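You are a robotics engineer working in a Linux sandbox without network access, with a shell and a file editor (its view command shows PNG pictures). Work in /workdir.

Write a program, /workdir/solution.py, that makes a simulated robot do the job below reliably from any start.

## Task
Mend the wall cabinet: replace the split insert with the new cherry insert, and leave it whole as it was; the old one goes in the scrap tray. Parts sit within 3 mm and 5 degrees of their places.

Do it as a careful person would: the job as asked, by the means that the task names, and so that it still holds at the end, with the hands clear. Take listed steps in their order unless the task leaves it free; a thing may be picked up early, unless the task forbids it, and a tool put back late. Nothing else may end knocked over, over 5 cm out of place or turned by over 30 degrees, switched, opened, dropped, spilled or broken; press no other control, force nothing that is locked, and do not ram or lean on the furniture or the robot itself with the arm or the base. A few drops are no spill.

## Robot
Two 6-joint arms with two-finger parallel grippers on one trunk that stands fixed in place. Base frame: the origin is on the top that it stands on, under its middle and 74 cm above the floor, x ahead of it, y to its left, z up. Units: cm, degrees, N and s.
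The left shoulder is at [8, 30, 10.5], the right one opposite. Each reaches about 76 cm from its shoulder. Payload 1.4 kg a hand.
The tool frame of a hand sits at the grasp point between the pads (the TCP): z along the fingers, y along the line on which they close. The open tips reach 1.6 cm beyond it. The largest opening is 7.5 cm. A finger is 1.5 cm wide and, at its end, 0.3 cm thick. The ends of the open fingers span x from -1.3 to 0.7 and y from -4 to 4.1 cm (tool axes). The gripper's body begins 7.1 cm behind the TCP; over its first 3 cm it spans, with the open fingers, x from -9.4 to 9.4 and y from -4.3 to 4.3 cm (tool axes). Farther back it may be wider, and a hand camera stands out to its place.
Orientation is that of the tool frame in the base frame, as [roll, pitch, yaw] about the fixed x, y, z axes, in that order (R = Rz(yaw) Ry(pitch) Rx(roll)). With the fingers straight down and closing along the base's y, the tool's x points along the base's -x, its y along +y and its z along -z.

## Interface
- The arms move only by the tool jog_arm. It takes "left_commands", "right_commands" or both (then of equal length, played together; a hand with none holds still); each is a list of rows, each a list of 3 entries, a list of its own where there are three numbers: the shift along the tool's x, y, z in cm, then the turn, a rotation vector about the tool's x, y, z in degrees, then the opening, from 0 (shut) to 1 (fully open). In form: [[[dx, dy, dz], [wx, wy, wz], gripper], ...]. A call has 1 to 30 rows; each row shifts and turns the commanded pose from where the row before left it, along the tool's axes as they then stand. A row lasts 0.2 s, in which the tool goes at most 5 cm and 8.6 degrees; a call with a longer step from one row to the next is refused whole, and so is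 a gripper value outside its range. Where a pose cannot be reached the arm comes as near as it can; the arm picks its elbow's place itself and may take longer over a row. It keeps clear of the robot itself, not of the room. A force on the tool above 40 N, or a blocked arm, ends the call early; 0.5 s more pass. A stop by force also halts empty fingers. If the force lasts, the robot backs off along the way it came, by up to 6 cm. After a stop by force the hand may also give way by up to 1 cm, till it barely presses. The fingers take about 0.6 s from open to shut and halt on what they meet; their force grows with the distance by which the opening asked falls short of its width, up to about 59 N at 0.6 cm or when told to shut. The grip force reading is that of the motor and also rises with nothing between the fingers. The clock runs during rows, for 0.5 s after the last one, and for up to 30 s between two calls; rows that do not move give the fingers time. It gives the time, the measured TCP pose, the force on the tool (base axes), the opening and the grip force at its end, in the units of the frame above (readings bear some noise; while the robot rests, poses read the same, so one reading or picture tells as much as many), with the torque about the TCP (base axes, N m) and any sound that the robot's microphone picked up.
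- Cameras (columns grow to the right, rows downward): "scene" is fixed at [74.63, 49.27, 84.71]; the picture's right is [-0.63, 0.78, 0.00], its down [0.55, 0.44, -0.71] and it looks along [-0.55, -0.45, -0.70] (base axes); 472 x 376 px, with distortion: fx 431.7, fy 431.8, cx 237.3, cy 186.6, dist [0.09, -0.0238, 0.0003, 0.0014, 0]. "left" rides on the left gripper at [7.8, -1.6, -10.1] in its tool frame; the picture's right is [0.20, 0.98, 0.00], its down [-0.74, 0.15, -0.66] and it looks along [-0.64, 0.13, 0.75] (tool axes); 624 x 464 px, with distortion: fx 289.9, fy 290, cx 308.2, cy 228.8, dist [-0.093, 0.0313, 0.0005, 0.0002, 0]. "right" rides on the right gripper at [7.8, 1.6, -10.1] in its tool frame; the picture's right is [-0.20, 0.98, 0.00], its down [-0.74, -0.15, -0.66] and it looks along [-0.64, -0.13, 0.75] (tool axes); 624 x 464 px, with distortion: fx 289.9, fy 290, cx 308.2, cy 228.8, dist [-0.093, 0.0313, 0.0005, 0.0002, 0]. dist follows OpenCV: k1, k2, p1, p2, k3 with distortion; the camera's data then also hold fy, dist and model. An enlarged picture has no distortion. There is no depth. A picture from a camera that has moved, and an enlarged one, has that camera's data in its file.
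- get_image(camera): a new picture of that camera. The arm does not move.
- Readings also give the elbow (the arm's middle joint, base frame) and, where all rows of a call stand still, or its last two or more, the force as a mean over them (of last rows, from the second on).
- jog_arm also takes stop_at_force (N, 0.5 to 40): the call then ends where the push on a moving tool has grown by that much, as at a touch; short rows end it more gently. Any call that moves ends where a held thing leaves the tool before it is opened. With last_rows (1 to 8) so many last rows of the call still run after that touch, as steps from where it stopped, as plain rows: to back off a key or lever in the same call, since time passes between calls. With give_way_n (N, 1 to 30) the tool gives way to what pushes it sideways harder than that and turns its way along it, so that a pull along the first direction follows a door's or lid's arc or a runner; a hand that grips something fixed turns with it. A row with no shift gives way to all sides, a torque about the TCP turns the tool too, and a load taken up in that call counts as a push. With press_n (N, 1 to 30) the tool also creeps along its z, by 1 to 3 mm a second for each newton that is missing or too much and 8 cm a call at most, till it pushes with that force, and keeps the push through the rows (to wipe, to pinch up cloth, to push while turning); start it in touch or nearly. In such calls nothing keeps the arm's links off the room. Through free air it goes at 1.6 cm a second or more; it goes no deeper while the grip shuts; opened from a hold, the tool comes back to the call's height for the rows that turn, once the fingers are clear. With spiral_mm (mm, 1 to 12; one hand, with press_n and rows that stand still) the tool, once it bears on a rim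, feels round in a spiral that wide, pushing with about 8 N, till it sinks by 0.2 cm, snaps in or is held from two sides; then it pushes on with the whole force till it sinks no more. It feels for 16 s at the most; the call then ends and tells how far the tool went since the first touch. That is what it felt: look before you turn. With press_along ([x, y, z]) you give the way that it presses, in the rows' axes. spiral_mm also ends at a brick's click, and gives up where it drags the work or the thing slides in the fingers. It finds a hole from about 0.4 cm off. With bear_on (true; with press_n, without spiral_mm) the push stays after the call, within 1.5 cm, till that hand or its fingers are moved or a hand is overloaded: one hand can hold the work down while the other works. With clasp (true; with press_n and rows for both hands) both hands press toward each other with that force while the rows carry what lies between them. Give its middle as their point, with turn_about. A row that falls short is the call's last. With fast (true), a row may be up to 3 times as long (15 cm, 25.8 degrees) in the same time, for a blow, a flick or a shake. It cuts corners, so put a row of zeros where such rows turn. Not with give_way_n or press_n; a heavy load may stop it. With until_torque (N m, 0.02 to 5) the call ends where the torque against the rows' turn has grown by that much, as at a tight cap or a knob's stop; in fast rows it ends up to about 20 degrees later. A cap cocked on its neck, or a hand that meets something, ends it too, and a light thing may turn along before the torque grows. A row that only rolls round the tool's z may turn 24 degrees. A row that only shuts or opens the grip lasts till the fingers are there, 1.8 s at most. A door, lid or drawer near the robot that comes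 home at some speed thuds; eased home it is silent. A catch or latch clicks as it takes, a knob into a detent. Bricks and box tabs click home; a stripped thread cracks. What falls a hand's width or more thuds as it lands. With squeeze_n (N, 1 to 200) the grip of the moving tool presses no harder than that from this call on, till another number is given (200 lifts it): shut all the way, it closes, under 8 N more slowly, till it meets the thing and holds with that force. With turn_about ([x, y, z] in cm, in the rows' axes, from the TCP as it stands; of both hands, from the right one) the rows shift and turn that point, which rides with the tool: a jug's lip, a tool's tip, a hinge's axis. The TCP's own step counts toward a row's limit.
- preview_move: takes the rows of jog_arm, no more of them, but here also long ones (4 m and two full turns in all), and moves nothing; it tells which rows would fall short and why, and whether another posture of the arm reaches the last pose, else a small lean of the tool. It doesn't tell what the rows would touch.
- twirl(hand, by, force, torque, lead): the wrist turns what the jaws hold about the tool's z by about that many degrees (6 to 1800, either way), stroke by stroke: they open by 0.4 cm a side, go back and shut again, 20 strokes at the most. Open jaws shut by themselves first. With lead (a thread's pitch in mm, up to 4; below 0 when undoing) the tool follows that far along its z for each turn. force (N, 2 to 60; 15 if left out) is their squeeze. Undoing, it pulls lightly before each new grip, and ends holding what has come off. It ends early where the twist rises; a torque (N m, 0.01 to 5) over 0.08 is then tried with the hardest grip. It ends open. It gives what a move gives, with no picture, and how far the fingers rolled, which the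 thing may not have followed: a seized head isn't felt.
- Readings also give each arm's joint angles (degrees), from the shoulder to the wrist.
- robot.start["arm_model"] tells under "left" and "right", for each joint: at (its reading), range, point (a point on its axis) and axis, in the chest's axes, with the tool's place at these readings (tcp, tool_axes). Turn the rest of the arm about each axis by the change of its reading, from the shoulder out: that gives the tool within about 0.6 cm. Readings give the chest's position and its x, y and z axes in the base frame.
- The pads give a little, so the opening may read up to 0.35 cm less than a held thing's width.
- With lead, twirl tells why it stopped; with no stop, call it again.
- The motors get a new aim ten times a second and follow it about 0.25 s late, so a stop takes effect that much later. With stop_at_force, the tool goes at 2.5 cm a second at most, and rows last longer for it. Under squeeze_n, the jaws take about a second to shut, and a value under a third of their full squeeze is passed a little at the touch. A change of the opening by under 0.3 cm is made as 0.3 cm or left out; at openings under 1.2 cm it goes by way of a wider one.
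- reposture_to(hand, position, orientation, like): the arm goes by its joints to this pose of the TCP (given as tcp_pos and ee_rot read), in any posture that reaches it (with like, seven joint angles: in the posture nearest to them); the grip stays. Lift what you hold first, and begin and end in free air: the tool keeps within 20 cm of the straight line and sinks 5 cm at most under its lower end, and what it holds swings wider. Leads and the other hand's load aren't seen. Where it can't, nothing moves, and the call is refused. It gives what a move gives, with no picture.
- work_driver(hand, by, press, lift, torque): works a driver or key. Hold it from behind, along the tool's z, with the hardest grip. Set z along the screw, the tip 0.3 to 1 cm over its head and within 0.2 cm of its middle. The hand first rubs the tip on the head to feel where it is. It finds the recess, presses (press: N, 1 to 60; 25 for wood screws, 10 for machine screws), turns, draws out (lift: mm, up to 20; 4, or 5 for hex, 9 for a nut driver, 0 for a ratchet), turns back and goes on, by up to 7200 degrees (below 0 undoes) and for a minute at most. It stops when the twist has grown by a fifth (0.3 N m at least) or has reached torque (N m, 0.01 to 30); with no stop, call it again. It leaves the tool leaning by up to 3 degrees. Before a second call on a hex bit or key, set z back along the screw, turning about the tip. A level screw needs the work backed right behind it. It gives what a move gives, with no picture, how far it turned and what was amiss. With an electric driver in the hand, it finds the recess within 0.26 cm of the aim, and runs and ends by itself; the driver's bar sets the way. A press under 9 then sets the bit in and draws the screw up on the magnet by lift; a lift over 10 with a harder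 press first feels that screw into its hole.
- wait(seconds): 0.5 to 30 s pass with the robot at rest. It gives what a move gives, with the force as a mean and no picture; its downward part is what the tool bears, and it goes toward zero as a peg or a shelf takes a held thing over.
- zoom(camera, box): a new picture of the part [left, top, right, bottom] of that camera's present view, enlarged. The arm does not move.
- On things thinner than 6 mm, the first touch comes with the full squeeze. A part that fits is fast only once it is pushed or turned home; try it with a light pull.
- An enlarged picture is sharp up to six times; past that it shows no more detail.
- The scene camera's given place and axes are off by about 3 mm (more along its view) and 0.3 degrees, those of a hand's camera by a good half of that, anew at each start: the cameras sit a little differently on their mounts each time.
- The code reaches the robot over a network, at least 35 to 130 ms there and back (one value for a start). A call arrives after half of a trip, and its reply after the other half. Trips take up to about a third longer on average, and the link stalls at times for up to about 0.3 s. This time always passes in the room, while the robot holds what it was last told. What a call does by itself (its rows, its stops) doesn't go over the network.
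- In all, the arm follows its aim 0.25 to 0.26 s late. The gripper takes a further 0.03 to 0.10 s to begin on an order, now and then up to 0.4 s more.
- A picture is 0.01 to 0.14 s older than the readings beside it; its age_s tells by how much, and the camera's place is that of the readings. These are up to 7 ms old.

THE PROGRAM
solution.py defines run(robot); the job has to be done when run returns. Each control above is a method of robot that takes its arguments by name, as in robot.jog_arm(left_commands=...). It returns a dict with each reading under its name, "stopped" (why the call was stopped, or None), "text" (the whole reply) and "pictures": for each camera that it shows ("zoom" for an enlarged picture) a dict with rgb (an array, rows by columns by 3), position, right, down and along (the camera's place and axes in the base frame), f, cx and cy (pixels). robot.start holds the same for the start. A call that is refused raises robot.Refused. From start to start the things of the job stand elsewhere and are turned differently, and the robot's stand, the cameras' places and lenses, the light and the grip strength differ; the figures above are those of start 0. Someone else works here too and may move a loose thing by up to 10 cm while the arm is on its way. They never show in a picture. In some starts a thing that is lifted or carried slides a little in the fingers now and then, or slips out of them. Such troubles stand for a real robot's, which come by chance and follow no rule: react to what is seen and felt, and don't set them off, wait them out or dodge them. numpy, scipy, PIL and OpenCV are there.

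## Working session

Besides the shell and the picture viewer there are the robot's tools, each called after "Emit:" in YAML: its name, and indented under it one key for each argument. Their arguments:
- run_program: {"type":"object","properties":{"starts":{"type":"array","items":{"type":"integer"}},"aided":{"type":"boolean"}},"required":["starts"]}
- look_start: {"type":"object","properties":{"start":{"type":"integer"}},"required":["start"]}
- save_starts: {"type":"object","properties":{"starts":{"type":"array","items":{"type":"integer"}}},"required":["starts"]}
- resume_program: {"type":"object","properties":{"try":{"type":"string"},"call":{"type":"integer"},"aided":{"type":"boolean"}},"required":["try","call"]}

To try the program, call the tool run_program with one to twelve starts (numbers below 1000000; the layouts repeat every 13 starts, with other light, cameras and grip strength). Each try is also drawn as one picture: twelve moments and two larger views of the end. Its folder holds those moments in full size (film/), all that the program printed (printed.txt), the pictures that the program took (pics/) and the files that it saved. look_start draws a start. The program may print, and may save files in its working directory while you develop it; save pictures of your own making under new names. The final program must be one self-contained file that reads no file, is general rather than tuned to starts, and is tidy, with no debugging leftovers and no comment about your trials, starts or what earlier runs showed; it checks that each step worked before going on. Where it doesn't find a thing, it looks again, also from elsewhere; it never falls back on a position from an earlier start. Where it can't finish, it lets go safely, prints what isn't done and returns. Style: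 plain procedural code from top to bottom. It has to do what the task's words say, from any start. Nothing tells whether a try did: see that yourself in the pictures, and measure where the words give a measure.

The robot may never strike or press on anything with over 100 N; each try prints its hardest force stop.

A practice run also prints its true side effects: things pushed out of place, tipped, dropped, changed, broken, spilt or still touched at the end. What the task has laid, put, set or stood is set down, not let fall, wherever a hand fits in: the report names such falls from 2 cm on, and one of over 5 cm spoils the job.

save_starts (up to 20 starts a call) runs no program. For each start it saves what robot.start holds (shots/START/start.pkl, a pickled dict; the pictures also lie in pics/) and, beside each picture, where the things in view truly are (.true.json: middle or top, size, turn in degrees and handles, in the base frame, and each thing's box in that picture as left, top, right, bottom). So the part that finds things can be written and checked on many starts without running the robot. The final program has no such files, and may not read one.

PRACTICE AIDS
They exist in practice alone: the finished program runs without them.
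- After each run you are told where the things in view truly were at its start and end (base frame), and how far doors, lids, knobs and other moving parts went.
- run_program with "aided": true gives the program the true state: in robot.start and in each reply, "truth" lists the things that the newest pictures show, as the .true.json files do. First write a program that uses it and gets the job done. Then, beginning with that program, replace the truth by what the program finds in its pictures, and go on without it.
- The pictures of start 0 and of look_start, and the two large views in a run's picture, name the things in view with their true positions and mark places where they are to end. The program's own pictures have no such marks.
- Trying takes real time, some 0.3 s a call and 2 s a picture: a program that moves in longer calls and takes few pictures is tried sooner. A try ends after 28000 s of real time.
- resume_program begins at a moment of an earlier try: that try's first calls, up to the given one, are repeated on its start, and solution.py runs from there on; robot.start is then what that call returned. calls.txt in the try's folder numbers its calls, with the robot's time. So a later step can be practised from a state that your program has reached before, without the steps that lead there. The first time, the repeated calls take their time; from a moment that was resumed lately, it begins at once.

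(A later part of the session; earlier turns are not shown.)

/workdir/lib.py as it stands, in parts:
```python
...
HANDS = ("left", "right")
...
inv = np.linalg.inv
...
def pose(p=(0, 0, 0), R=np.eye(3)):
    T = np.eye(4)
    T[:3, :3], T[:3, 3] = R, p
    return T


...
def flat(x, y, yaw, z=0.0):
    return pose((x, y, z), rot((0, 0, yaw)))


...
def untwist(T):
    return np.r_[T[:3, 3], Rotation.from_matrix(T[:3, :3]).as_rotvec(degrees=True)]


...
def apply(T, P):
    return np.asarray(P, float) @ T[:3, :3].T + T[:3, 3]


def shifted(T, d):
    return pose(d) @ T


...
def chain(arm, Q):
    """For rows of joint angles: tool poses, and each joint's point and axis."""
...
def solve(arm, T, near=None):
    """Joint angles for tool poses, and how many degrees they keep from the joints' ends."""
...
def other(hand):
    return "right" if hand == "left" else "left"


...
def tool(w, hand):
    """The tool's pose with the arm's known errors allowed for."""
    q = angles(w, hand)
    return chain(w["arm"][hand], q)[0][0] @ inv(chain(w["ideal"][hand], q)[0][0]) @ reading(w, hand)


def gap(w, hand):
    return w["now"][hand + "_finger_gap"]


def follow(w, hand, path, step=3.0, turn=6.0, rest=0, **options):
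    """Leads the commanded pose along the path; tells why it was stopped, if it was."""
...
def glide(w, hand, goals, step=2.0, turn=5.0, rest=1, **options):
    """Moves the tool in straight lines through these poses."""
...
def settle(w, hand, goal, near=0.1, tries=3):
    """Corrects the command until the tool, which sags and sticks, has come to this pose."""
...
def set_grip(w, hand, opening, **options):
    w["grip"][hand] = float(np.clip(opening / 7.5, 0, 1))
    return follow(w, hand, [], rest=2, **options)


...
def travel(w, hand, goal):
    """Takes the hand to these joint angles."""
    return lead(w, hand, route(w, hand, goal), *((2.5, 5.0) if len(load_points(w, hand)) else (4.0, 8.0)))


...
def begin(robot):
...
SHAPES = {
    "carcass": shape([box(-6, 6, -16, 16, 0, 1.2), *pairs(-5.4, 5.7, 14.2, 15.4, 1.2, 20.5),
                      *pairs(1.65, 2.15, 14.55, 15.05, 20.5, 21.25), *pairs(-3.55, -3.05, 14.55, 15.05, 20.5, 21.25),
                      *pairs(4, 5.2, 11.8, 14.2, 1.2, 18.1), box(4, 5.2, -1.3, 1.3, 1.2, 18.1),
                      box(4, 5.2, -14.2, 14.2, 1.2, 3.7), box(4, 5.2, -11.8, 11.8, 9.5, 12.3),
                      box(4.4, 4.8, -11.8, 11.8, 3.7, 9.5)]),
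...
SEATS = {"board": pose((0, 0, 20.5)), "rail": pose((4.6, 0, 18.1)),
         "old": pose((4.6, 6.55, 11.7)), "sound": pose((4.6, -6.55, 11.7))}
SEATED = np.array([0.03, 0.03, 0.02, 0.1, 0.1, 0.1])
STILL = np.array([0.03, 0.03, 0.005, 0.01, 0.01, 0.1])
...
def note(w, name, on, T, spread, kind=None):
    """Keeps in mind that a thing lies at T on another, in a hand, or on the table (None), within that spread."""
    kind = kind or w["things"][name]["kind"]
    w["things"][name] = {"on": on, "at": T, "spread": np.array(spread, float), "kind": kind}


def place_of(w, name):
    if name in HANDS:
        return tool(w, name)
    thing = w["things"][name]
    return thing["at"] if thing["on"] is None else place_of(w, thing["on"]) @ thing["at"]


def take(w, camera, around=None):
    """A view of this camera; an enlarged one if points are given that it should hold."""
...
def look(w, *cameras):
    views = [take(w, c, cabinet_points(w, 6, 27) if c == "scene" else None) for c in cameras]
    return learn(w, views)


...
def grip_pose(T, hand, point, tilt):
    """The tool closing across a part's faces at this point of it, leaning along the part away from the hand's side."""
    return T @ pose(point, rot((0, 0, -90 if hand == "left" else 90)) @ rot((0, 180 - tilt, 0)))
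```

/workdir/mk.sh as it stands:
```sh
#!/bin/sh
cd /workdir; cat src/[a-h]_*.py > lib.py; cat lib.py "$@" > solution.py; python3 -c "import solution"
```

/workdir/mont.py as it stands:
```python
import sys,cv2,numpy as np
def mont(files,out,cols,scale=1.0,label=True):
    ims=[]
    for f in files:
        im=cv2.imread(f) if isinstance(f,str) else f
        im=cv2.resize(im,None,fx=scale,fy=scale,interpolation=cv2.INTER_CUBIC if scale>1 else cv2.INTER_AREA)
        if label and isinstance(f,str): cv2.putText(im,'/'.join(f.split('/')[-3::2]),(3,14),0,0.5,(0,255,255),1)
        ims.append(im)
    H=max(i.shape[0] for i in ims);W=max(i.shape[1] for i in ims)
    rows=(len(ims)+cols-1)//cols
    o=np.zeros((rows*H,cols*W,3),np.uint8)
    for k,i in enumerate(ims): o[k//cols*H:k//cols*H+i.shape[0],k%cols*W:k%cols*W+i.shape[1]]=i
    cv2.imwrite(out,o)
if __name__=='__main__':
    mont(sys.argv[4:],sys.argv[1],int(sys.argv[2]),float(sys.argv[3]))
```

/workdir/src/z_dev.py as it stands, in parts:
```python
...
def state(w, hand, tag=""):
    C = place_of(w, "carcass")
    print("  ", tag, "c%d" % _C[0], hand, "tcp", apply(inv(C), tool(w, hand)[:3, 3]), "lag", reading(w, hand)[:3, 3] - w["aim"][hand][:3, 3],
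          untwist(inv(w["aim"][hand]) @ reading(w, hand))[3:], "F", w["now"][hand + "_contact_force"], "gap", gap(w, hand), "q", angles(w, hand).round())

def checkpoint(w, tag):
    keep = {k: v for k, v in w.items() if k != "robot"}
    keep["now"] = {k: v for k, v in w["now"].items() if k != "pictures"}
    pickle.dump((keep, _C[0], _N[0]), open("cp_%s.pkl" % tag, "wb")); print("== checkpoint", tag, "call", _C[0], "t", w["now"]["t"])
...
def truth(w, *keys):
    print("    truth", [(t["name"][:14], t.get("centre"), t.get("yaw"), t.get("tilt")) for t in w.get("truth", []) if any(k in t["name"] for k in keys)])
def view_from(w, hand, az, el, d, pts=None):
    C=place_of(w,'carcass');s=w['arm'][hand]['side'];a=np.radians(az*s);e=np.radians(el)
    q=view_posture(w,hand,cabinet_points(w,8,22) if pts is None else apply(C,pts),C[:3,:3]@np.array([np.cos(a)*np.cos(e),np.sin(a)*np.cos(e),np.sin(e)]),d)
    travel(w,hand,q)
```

View /workdir/v/m.png

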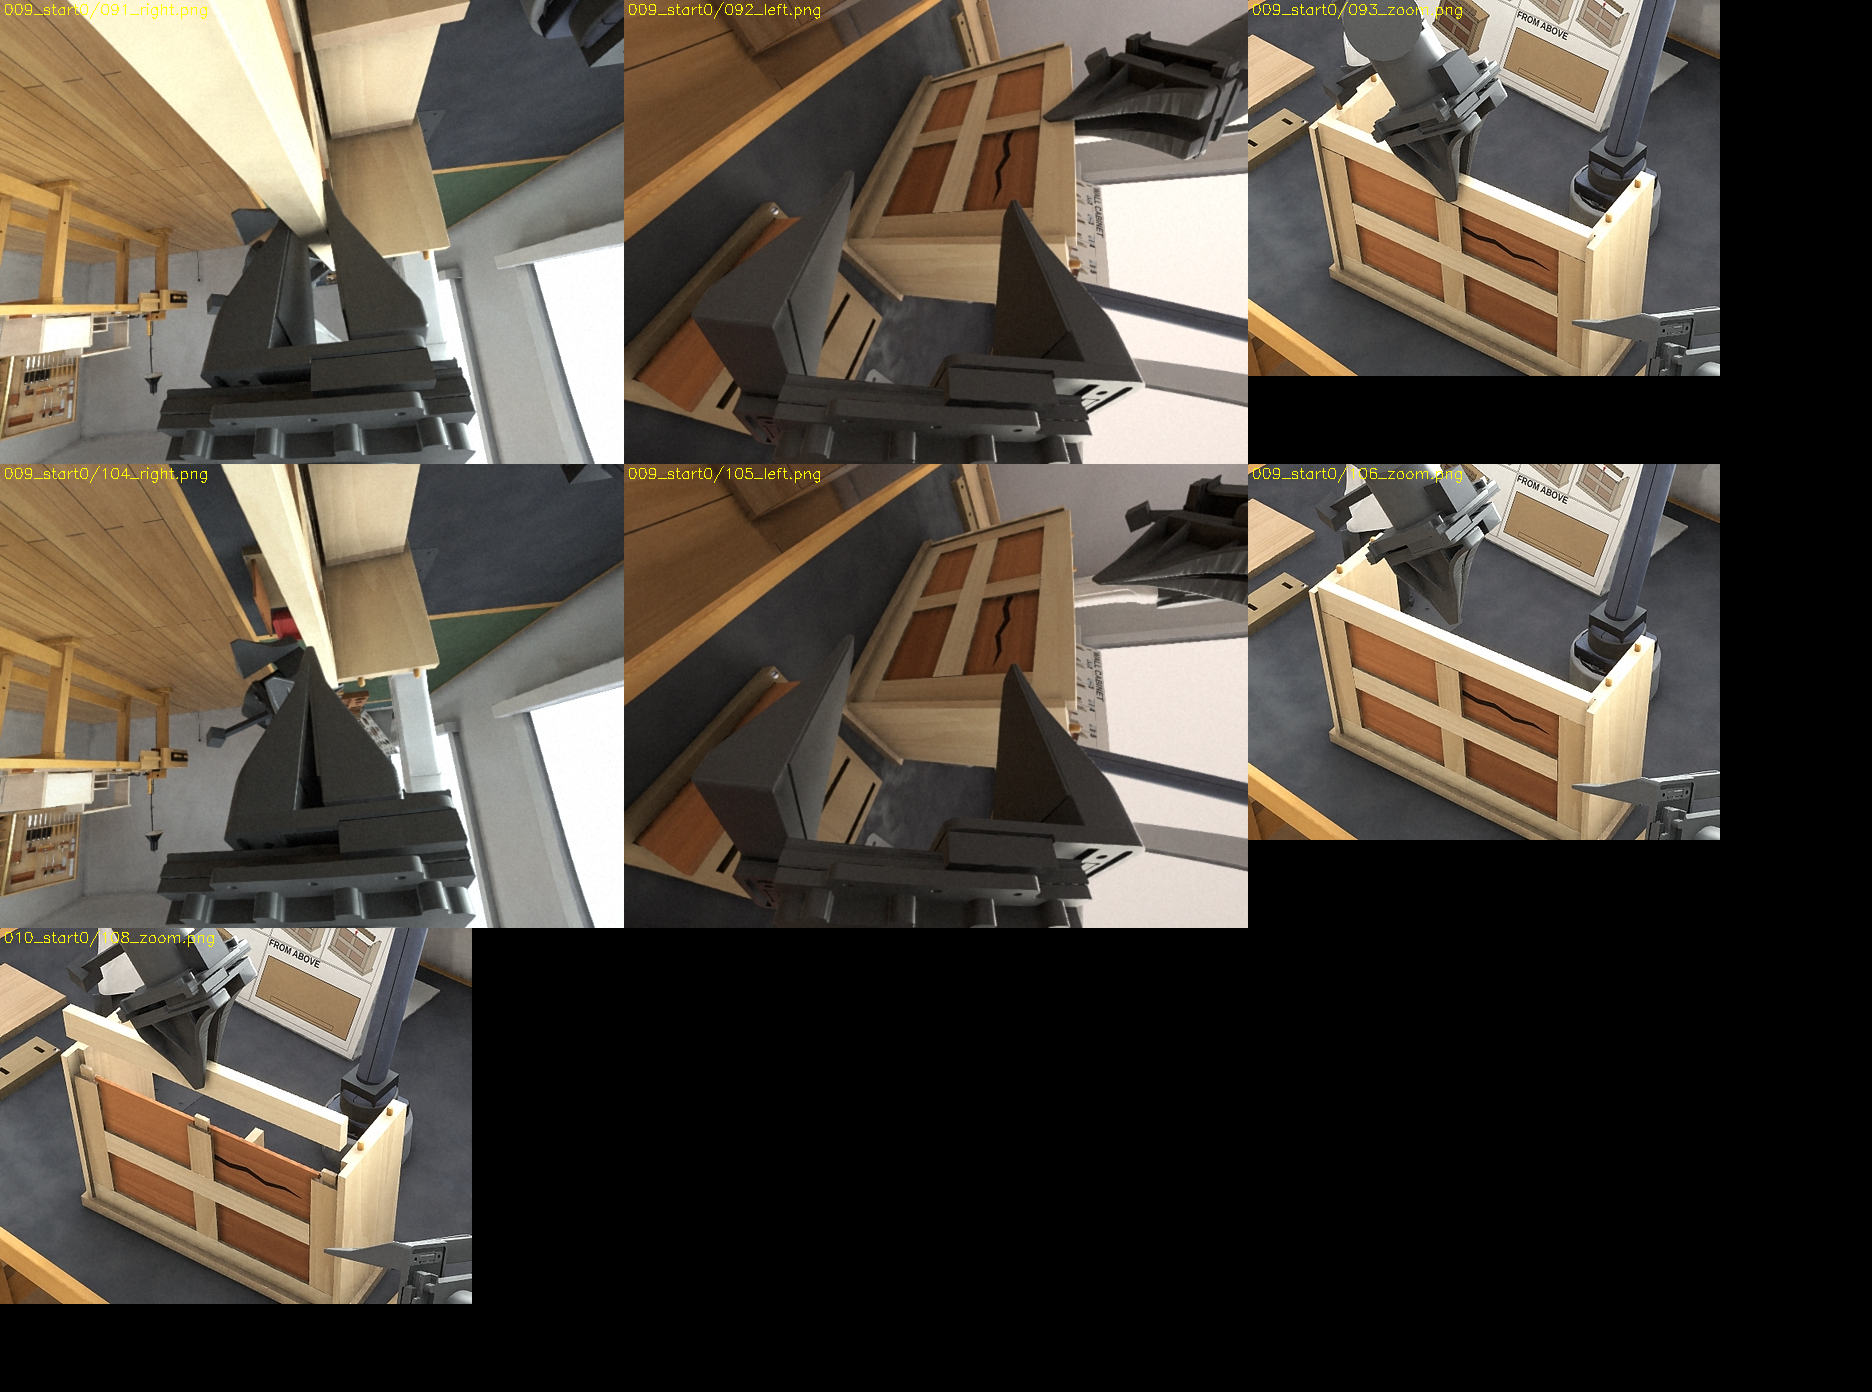

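```bash
cd /workdir; cat > src/x_open.py <<'E'

def go(w,h,T):
    Q,m=solve(w['arm'][h],T);print('margin',m,Q.round());assert m[0]>0;travel(w,h,Q[0]);settle(w,h,T,0.2,2)
def pick(w,h,name,point,tilt,lift,above=4,opening=3.5):
    set_grip(w,h,opening)
    go(w,h,shifted(grip_pose(place_of(w,name),h,point,tilt),(0,0,above)));look(w,h,other(h),'scene')
    G=grip_pose(place_of(w,name),h,point,tilt);glide(w,h,[G]);settle(w,h,G);state(w,h,'at')
    set_grip(w,h,0);state(w,h,'shut')
    note(w,name,h,inv(tool(w,h))@place_of(w,name),[.2,.2,.2,1,1,1])
    G=tool(w,h)
    glide(w,h,[shifted(G,(0,0,1))],.5);settle(w,h,shifted(G,(0,0,1)),.2,1);glide(w,h,[shifted(G,(0,0,lift))],1);state(w,h,'lift')
    assert gap(w,h)>.15
    look(w,h,other(h),'scene')
def put(w,h,name,T,opening=3.5):
    G=T@inv(w['things'][name]['at'])
    go(w,h,shifted(G,(0,0,4)));state(w,h,'over');assert gap(w,h)>.15
    A=w['things'][name]['at'];w['things'][name]['spread']=np.array([.2,.5,.7,4,1,1]);look(w,h,'scene');print('slid',untwist(inv(A)@w['things'][name]['at']));G=T@inv(w['things'][name]['at'])
    glide(w,h,[shifted(G,(0,0,.3))],.5);state(w,h,'near')
    Q=solve(w['arm'][h],shifted(G,(0,0,-.3)))[0];follow(w,h,chain(w['ideal'][h],Q)[0],.3,1,1);state(w,h,'down')
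    note(w,name,None,T,[.3,.3,.1,.2,.2,1.5])
    set_grip(w,h,opening);glide(w,h,[shifted(tool(w,h),(0,0,6))])
def run(robot):
    w=begin(robot)
    t=[t for t in robot.start['truth'] if t['name']=='wall cabinet carcass'][0]
    note(w,'carcass',None,flat(*t['centre'][:2],t['yaw']-90),STILL,'carcass')
    for n in SEATS: note(w,n,'carcass',SEATS[n],SEATED,n if n in SHAPES else 'insert')
    for az,el,d in((30,20,35),(80,40,35)):
        for hand in HANDS: view_from(w,hand,az,el,d)
        look(w,'left','right','scene')
    view_from(w,'left',45,15,32);look(w,'left')
    h='right'
    pick(w,h,'board',(4.6,0,2.75),42,4)
    put(w,h,'board',flat(18,-52,-90));look(w,h,'scene');truth(w,'board','carcass')
    pick(w,h,'rail',(0,0,1.7),35,4.5)
    put(w,h,'rail',place_of(w,'board')@pose((-1.5,0,1.2)));look(w,h,'scene');truth(w,'board','rail')
    checkpoint(w,'open')
    top=[(4.6,y,z) for y in (0,15) for z in (17,21)]
    C=place_of(w,'carcass')
    def zooms(*cams):
        for c in cams:
            for y in (0,13): take(w,c,apply(C,[(x,y+d,z) for x in (3.5,5.5) for d in (-2,2) for z in (17.5,20.5)]))
    view_from(w,'left',60,60,18,top);view_from(w,'right',10,30,22,top);look(w,'left','right','scene');zooms('left','right')
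    pick(w,'left','old',(0,0,5.2),40,8.6,6)
    checkpoint(w,'out');zooms('right')
    view_from(w,'left',60,30,35);view_from(w,'right',20,65,16,top);look(w,'right','scene');zooms('right')
    view_from(w,'right',70,40,16,top);look(w,'right','scene');zooms('right')
E
./mk.sh src/z_dev.py src/x_open.py
```

```text
(no output)
```

Emit:
run_program:
  starts: [13]
  aided: true

```text
start 13: the program ran to its end; ended at 252 s after 114 calls; force stops 0; side effects: wc insert split is still touched; picture: runs/011_start13/film.png
truly, at the start (base frame, cm): wall cabinet carcass middle [18.6, -2.9, 10.7], turned 97.0 degrees; long rail middle [23.2, -2.4, 2.2], turned 97.0 degrees; long rail middle [23.2, -2.4, 19.6], turned 97.0 degrees; tenoned rail middle [23.2, -2.4, 10.9], turned 97.0 degrees; long stile middle [24.8, -15.5, 10.9], turned -83.0 degrees; short muntin middle [23.2, -2.4, 6.6], turned 97.0 degrees; long stile middle [21.6, 10.7, 10.9], turned 97.0 degrees; short muntin middle [23.2, -2.4, 15.2], turned 97.0 degrees; cherry insert middle [24.0, -8.9, 6.5], turned 97.0 degrees; cherry insert middle [22.4, 4.1, 6.5], turned 97.0 degrees; cherry insert middle [24.0, -8.9, 15.1], turned 97.0 degrees; cherry insert middle [29.0, 22.2, 3.7], turned 90.0 degrees; cabinet top board middle [18.6, -2.9, 22.4], turned 97.0 degrees; split insert middle [22.4, 4.1, 15.1], turned 97.0 degrees; scrap tray top [21.7, 36.5, 0.4], turned 90.0 degrees; scrap tray middle [21.7, 36.5, 1.1], turned 90.0 degrees
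truly, at the end (base frame, cm): wall cabinet carcass middle [18.6, -3.0, 10.7], turned 97.0 degrees; long rail middle [23.2, -2.4, 2.2], turned 97.0 degrees; long rail middle [18.4, -51.1, 2.7], turned 1.0 degrees; tenoned rail middle [23.2, -2.4, 10.9], turned 97.0 degrees; long stile middle [24.8, -15.5, 10.9], turned -80.0 degrees; short muntin middle [23.2, -2.4, 6.6], turned 97.0 degrees; long stile middle [21.6, 10.7, 10.9], turned 95.0 degrees; short muntin middle [23.1, -2.5, 15.2], turned 97.0 degrees; cherry insert middle [23.9, -8.9, 6.5], turned 97.0 degrees; cherry insert middle [22.3, 4.1, 6.5], turned 97.0 degrees; cherry insert middle [24.0, -8.9, 15.1], turned 97.0 degrees; cherry insert middle [28.6, 22.1, 3.7], turned 90.0 degrees; shelf unit middle [17.2, 3.6, 5.8], turned 97.0 degrees; cabinet top board middle [18.1, -52.1, 1.9], turned 0.0 degrees; split insert middle [35.3, 24.6, 25.2], turned 78.0 degrees; scrap tray top [21.7, 36.5, 0.4], turned 90.0 degrees
 -73.]]
   over c64 right tcp [ -6.35 -47.3    6.93] lag [-0.09  0.09  0.08] [-0.12 -0.27 -0.09] F [0.5, -0.2, -0.5] gap 1.16 q [-74. -14. 130.  52.  57. -73.]
look010 t=163 c66 2.1s | r boa:152/0.97 rai:73/0.60 d[-0.  -0.1  0.   0.  -0.1  0. ] | s car:739/0.30 boa:46/0.40 old:58/0.06 sou:56/0.10
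slid [ 0.01  0.    0.02 -0.32 -0.6  -0.14]
   near c67 right tcp [ -6.3  -47.29   3.19] lag [-0.05  0.02  0.06] [ 0.07  0.04 -0.06] F [-0.3, 0.7, 1.2] gap 1.16 q [-74. -11. 136.  44.  57. -73.]
   down c68 right tcp [ -6.33 -47.29   2.83] lag [ 0.   -0.06  0.22] [0.35 0.12 0.12] F [0.5, 1.7, 2.8] gap 1.16 q [-74. -11. 137.  42.  56. -73.]
look011 t=172 c72 1.9s | r boa:173/0.92 rai:98/0.83 d[-0.  0.  0. -0. -0.  0.] | s car:739/0.30 boa:46/0.39 old:58/0.07 sou:56/0.13
    truth [('long rail', [23.2, -2.4, 2.2], 97.0, 0), ('long rail', [18.4, -51.1, 2.7], 1.0, 180), ('tenoned rail', [23.2, -2.4, 10.9], 97.0, 0), ('cabinet top bo', [18.1, -52.1, 1.9], 0.0, 0)]
== checkpoint open call 72 t 171.6
look012 t=196 c79 1.9s | l car:677/0.70 old:80/0.88 sou:32/0.79 d[-0.2  0.1 -0.   0.1 -0.1 -0.5] | r car:420/0.67 old:82/0.90 sou:28/0.95 d[-0.1 -0.  -0.   0.1 -0.1  0.2] | s car:361/0.28 old:58/0.09 sou:56/0.10
margin [28.53] [[ 50. -14.  98.  59.  69. -26.]]
look013 t=211 c90 2.5s | l car:313/0.55 boa:41/0.60 rai:22/0.46 old:61/0.82 sou:23/0.50 d[ 0.1 -0.  -0.  -0.2  0.1 -0.1] | r car:366/0.74 old:82/0.92 sou:28/0.97 d[-0.  -0.   0.  -0.   0.   0.2] | s car:646/0.28 old:50/0.14 sou:56/0.09
   at c93 left tcp [ 4.64  6.51 16.82] lag [-0.    0.03  0.01] [ 0.38  0.27 -0.06] F [-1.7, 0.3, -0.6] gap 3.51 q [ 50. -16. 114.  46.  68. -26.]
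   shut c94 left tcp [ 4.69  6.46 16.9 ] lag [ 0.05 -0.01  0.09] [0.11 0.07 0.08] F [0.9, -1.4, 0.1] gap 0.32 q [ 50. -16. 114.  46.  68. -26.]
   lift c97 left tcp [ 4.77  6.57 25.36] lag [ 0.08  0.16 -0.24] [ 0.12  0.07 -0.14] F [-1.0, -0.9, -1.7] gap 0.32 q [ 50. -11.  90.  65.  68. -27.]
look014 t=223 c100 3.2s | l car:313/0.51 boa:39/0.39 rai:20/0.28 old:83/0.58 sou:24/0.21 d[-0.1  0.1  0.1  0.1 -0.1  0.1] | r car:439/0.64 old:109/0.16 sou:28/0.96 d[-0.  -0.   0.1 -0.1  0.   0.1] | s car:694/0.31 old:94/0.81 sou:56/0.19
== checkpoint out call 100 t 222.8
look015 t=244 c107 1.6s | r car:683/0.61 old:55/0.89 sou:40/0.79 d[-0.1 -0.   0.   0.   0.1  0.2] | s car:545/0.29 boa:14/0.50 old:23/0.75 sou:47/0.14
look016 t=250 c112 1.3s | r car:694/0.70 old:114/0.83 sou:16/0.86 d[ 0.2  0.1  0.1 -0.   0.3  0.3] | s car:668/0.29 old:21/0.77 sou:55/0.13
```

```bash
cd /workdir; cut -c1-230 runs/011_start13/printed.txt | head -26; python3 mont.py v/m.png 3 1.0 $(ls runs/011_start13/pics/*png | tail -22 | head -12);python3 mont.py v/n.png 3 1.0 $(ls runs/011_start13/pics/*png | tail -10)
```

```text
look001 t=22 c7 4.4s | l car:676/0.75 boa:279/0.61 rai:52/0.86 d[-0.1 -0.3  0.1  0.9  0.4 -1.2] | r car:594/0.70 boa:290/0.72 rai:66/0.96 d[-0.3  0.3  0.5 -0.5 -0.2  1. ] | s car:553/0.36 boa:271/0.29 rai:44/0.54
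look002 t=36 c12 2.7s | l car:118/0.70 boa:369/0.85 d[-0.4 -0.3  0.3  0.8 -0.1  0.7] | r car:448/0.80 boa:389/0.66 rai:42/0.92 d[ 0.1  0.1 -0.   0.1  0.3  0.1] | s car:600/0.34 boa:458/0.33 rai:66/0.60
look003 t=59 c16 0.9s | l car:587/0.65 boa:223/0.83 rai:49/0.94 d[-0.3 -0.   0.2 -0.4 -0.3  0.3]
margin [11.75] [[ 46.  -2.  76.  76.  58. -43.]]
look004 t=74 c22 2.2s | r boa:171/0.85 d[-0.1  0.3 -0.3  0.4  0.5 -0. ] | l car:584/0.65 boa:222/0.84 rai:49/0.93 d[ 0.  -0.   0.  -0.1  0.   0.2] | s car:558/0.37 boa:408/0.39 rai:66/0.60
   at c23 right tcp [ 4.66  0.06 23.19] lag [-0.04  0.04  0.01] [-0.1   0.11  0.32] F [0.3, 1.6, 1.3] gap 3.51 q [ 46.  -5.  90.  66.  58. -44.]
   shut c24 right tcp [ 4.64 -0.02 23.17] lag [-0.05 -0.04 -0.01] [0.03 0.01 0.25] F [-1.5, 0.2, -1.0] gap 1.16 q [ 46.  -6.  90.  66.  58. -44.]
   lift c27 right tcp [ 4.59 -0.47 27.29] lag [ 0.04 -0.39 -0.92] [-0.25  2.25  0.58] F [-0.4, 0.7, -4.9] gap 1.16 q [ 46.  -2.  77.  76.  58. -44.]
look005 t=82 c30 2.7s | r boa:118/0.74 d[ 0.  -0.3  0.2 -0.2  0.2  0.3] | l car:630/0.65 boa:320/0.67 rai:113/0.79 d[-0.   0.  -0.  -0.1 -0.1  0.2] | s car:617/0.31 boa:373/0.70 rai:149/0.09
margin [30.15] [[-82.  -1. 121.  52.  48. -81.]]
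   over c35 right tcp [ -7.29 -53.13   6.66] lag [-0.57 -0.22 -0.57] [ 0.23  2.06 -0.44] F [-0.4, -0.9, -3.5] gap 1.16 q [-82.  -1. 121.  52.  48. -81.]
look006 t=106 c37 2.3s | r boa:110/0.78 d[-0.  -0.2 -0.   0.1  0.1 -0.1] | s car:715/0.32 boa:25/0.98 rai:215/0.07
slid [-0.1  -0.12  0.02  0.08 -0.55  0.21]
   near c38 right tcp [ -7.24 -53.     2.94] lag [-0.63 -0.05 -0.53] [ 0.13  2.07 -0.45] F [0.6, 2.3, -4.4] gap 1.16 q [-82.   3. 127.  44.  48. -81.]
   down c39 right tcp [ -7.35 -53.12   2.56] lag [-0.15 -0.    0.25] [-0.06  0.51 -0.4 ] F [-1.0, 3.0, 1.5] gap 1.16 q [-82.   3. 127.  43.  49. -81.]
look007 t=117 c43 1.8s | r boa:170/0.80 d[-0.1  0.4  0.1 -0.3 -0.5  0.3] | s car:713/0.28 boa:47/0.41 rai:214/0.06
    truth [('wall cabinet c', [18.6, -3.0, 10.7], 97.0, 0), ('cabinet top bo', [18.1, -52.1, 1.9], 0.0, 0)]
margin [13.83] [[ 49.  -1.  81.  74.  64. -43.]]
look008 t=133 c50 2.9s | r car:265/0.61 rai:136/0.80 d[-0.1  0.   0.   0.2  0.2  0. ] | l car:620/0.64 boa:55/0.59 rai:113/0.80 d[ 0.  -0.  -0.  -0.   0.1  0.1] | s car:672/0.34 boa:43/0.71 rai:189/0.12
   at c54 right tcp [ 4.58  0.03 19.84] lag [ 0.01  0.07 -0.17] [-0.1   0.22 -0.29] F [-0.4, -0.6, -0.2] gap 3.48 q [ 49.  -4.  93.  65.  63. -44.]
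   shut c55 right tcp [ 4.56  0.05 19.84] lag [-0.01  0.08 -0.17] [-0.1   0.22 -0.29] F [-0.6, -1.2, 0.7] gap 1.16 q [ 49.  -4.  93.  65.  63. -44.]
   lift c57 right tcp [ 4.47 -0.07 24.37] lag [-0.15 -0.09 -0.25] [-0.21  0.42  0.12] F [-0.5, -0.4, -2.1] gap 1.16 q [ 49.  -0.  79.  76.  63. -44.]
look009 t=145 c60 3.3s | r car:261/0.63 rai:68/0.94 old:19/0.12 sou:16/0.89 d[-0.   0.2 -0.1 -0.   0.2 -0.2] | l car:689/0.65 boa:55/0.61 rai:195/0.88 old:55/0.98 sou:35/0.89 d[ 0.1  0.  -0.1 -0.1 -0.1  0.2] | s car:686/0.34 boa:4
margin [35.36] [[-74. -14. 130.  53.  57. -73.]]
   over c64 right tcp [ -6.35 -47.3    6.93] lag [-0.09  0.09  0.08] [-0.12 -0.27 -0.09] F [0.5, -0.2, -0.5] gap 1.16 q [-74. -14. 130.  52.  57. -73.]
look010 t=163 c66 2.1s | r boa:152/0.97 rai:73/0.60 d[-0.  -0.1  0.   0.  -0.1  0. ] | s car:739/0.30 boa:46/0.40 old:58/0.06 sou:56/0.10
```

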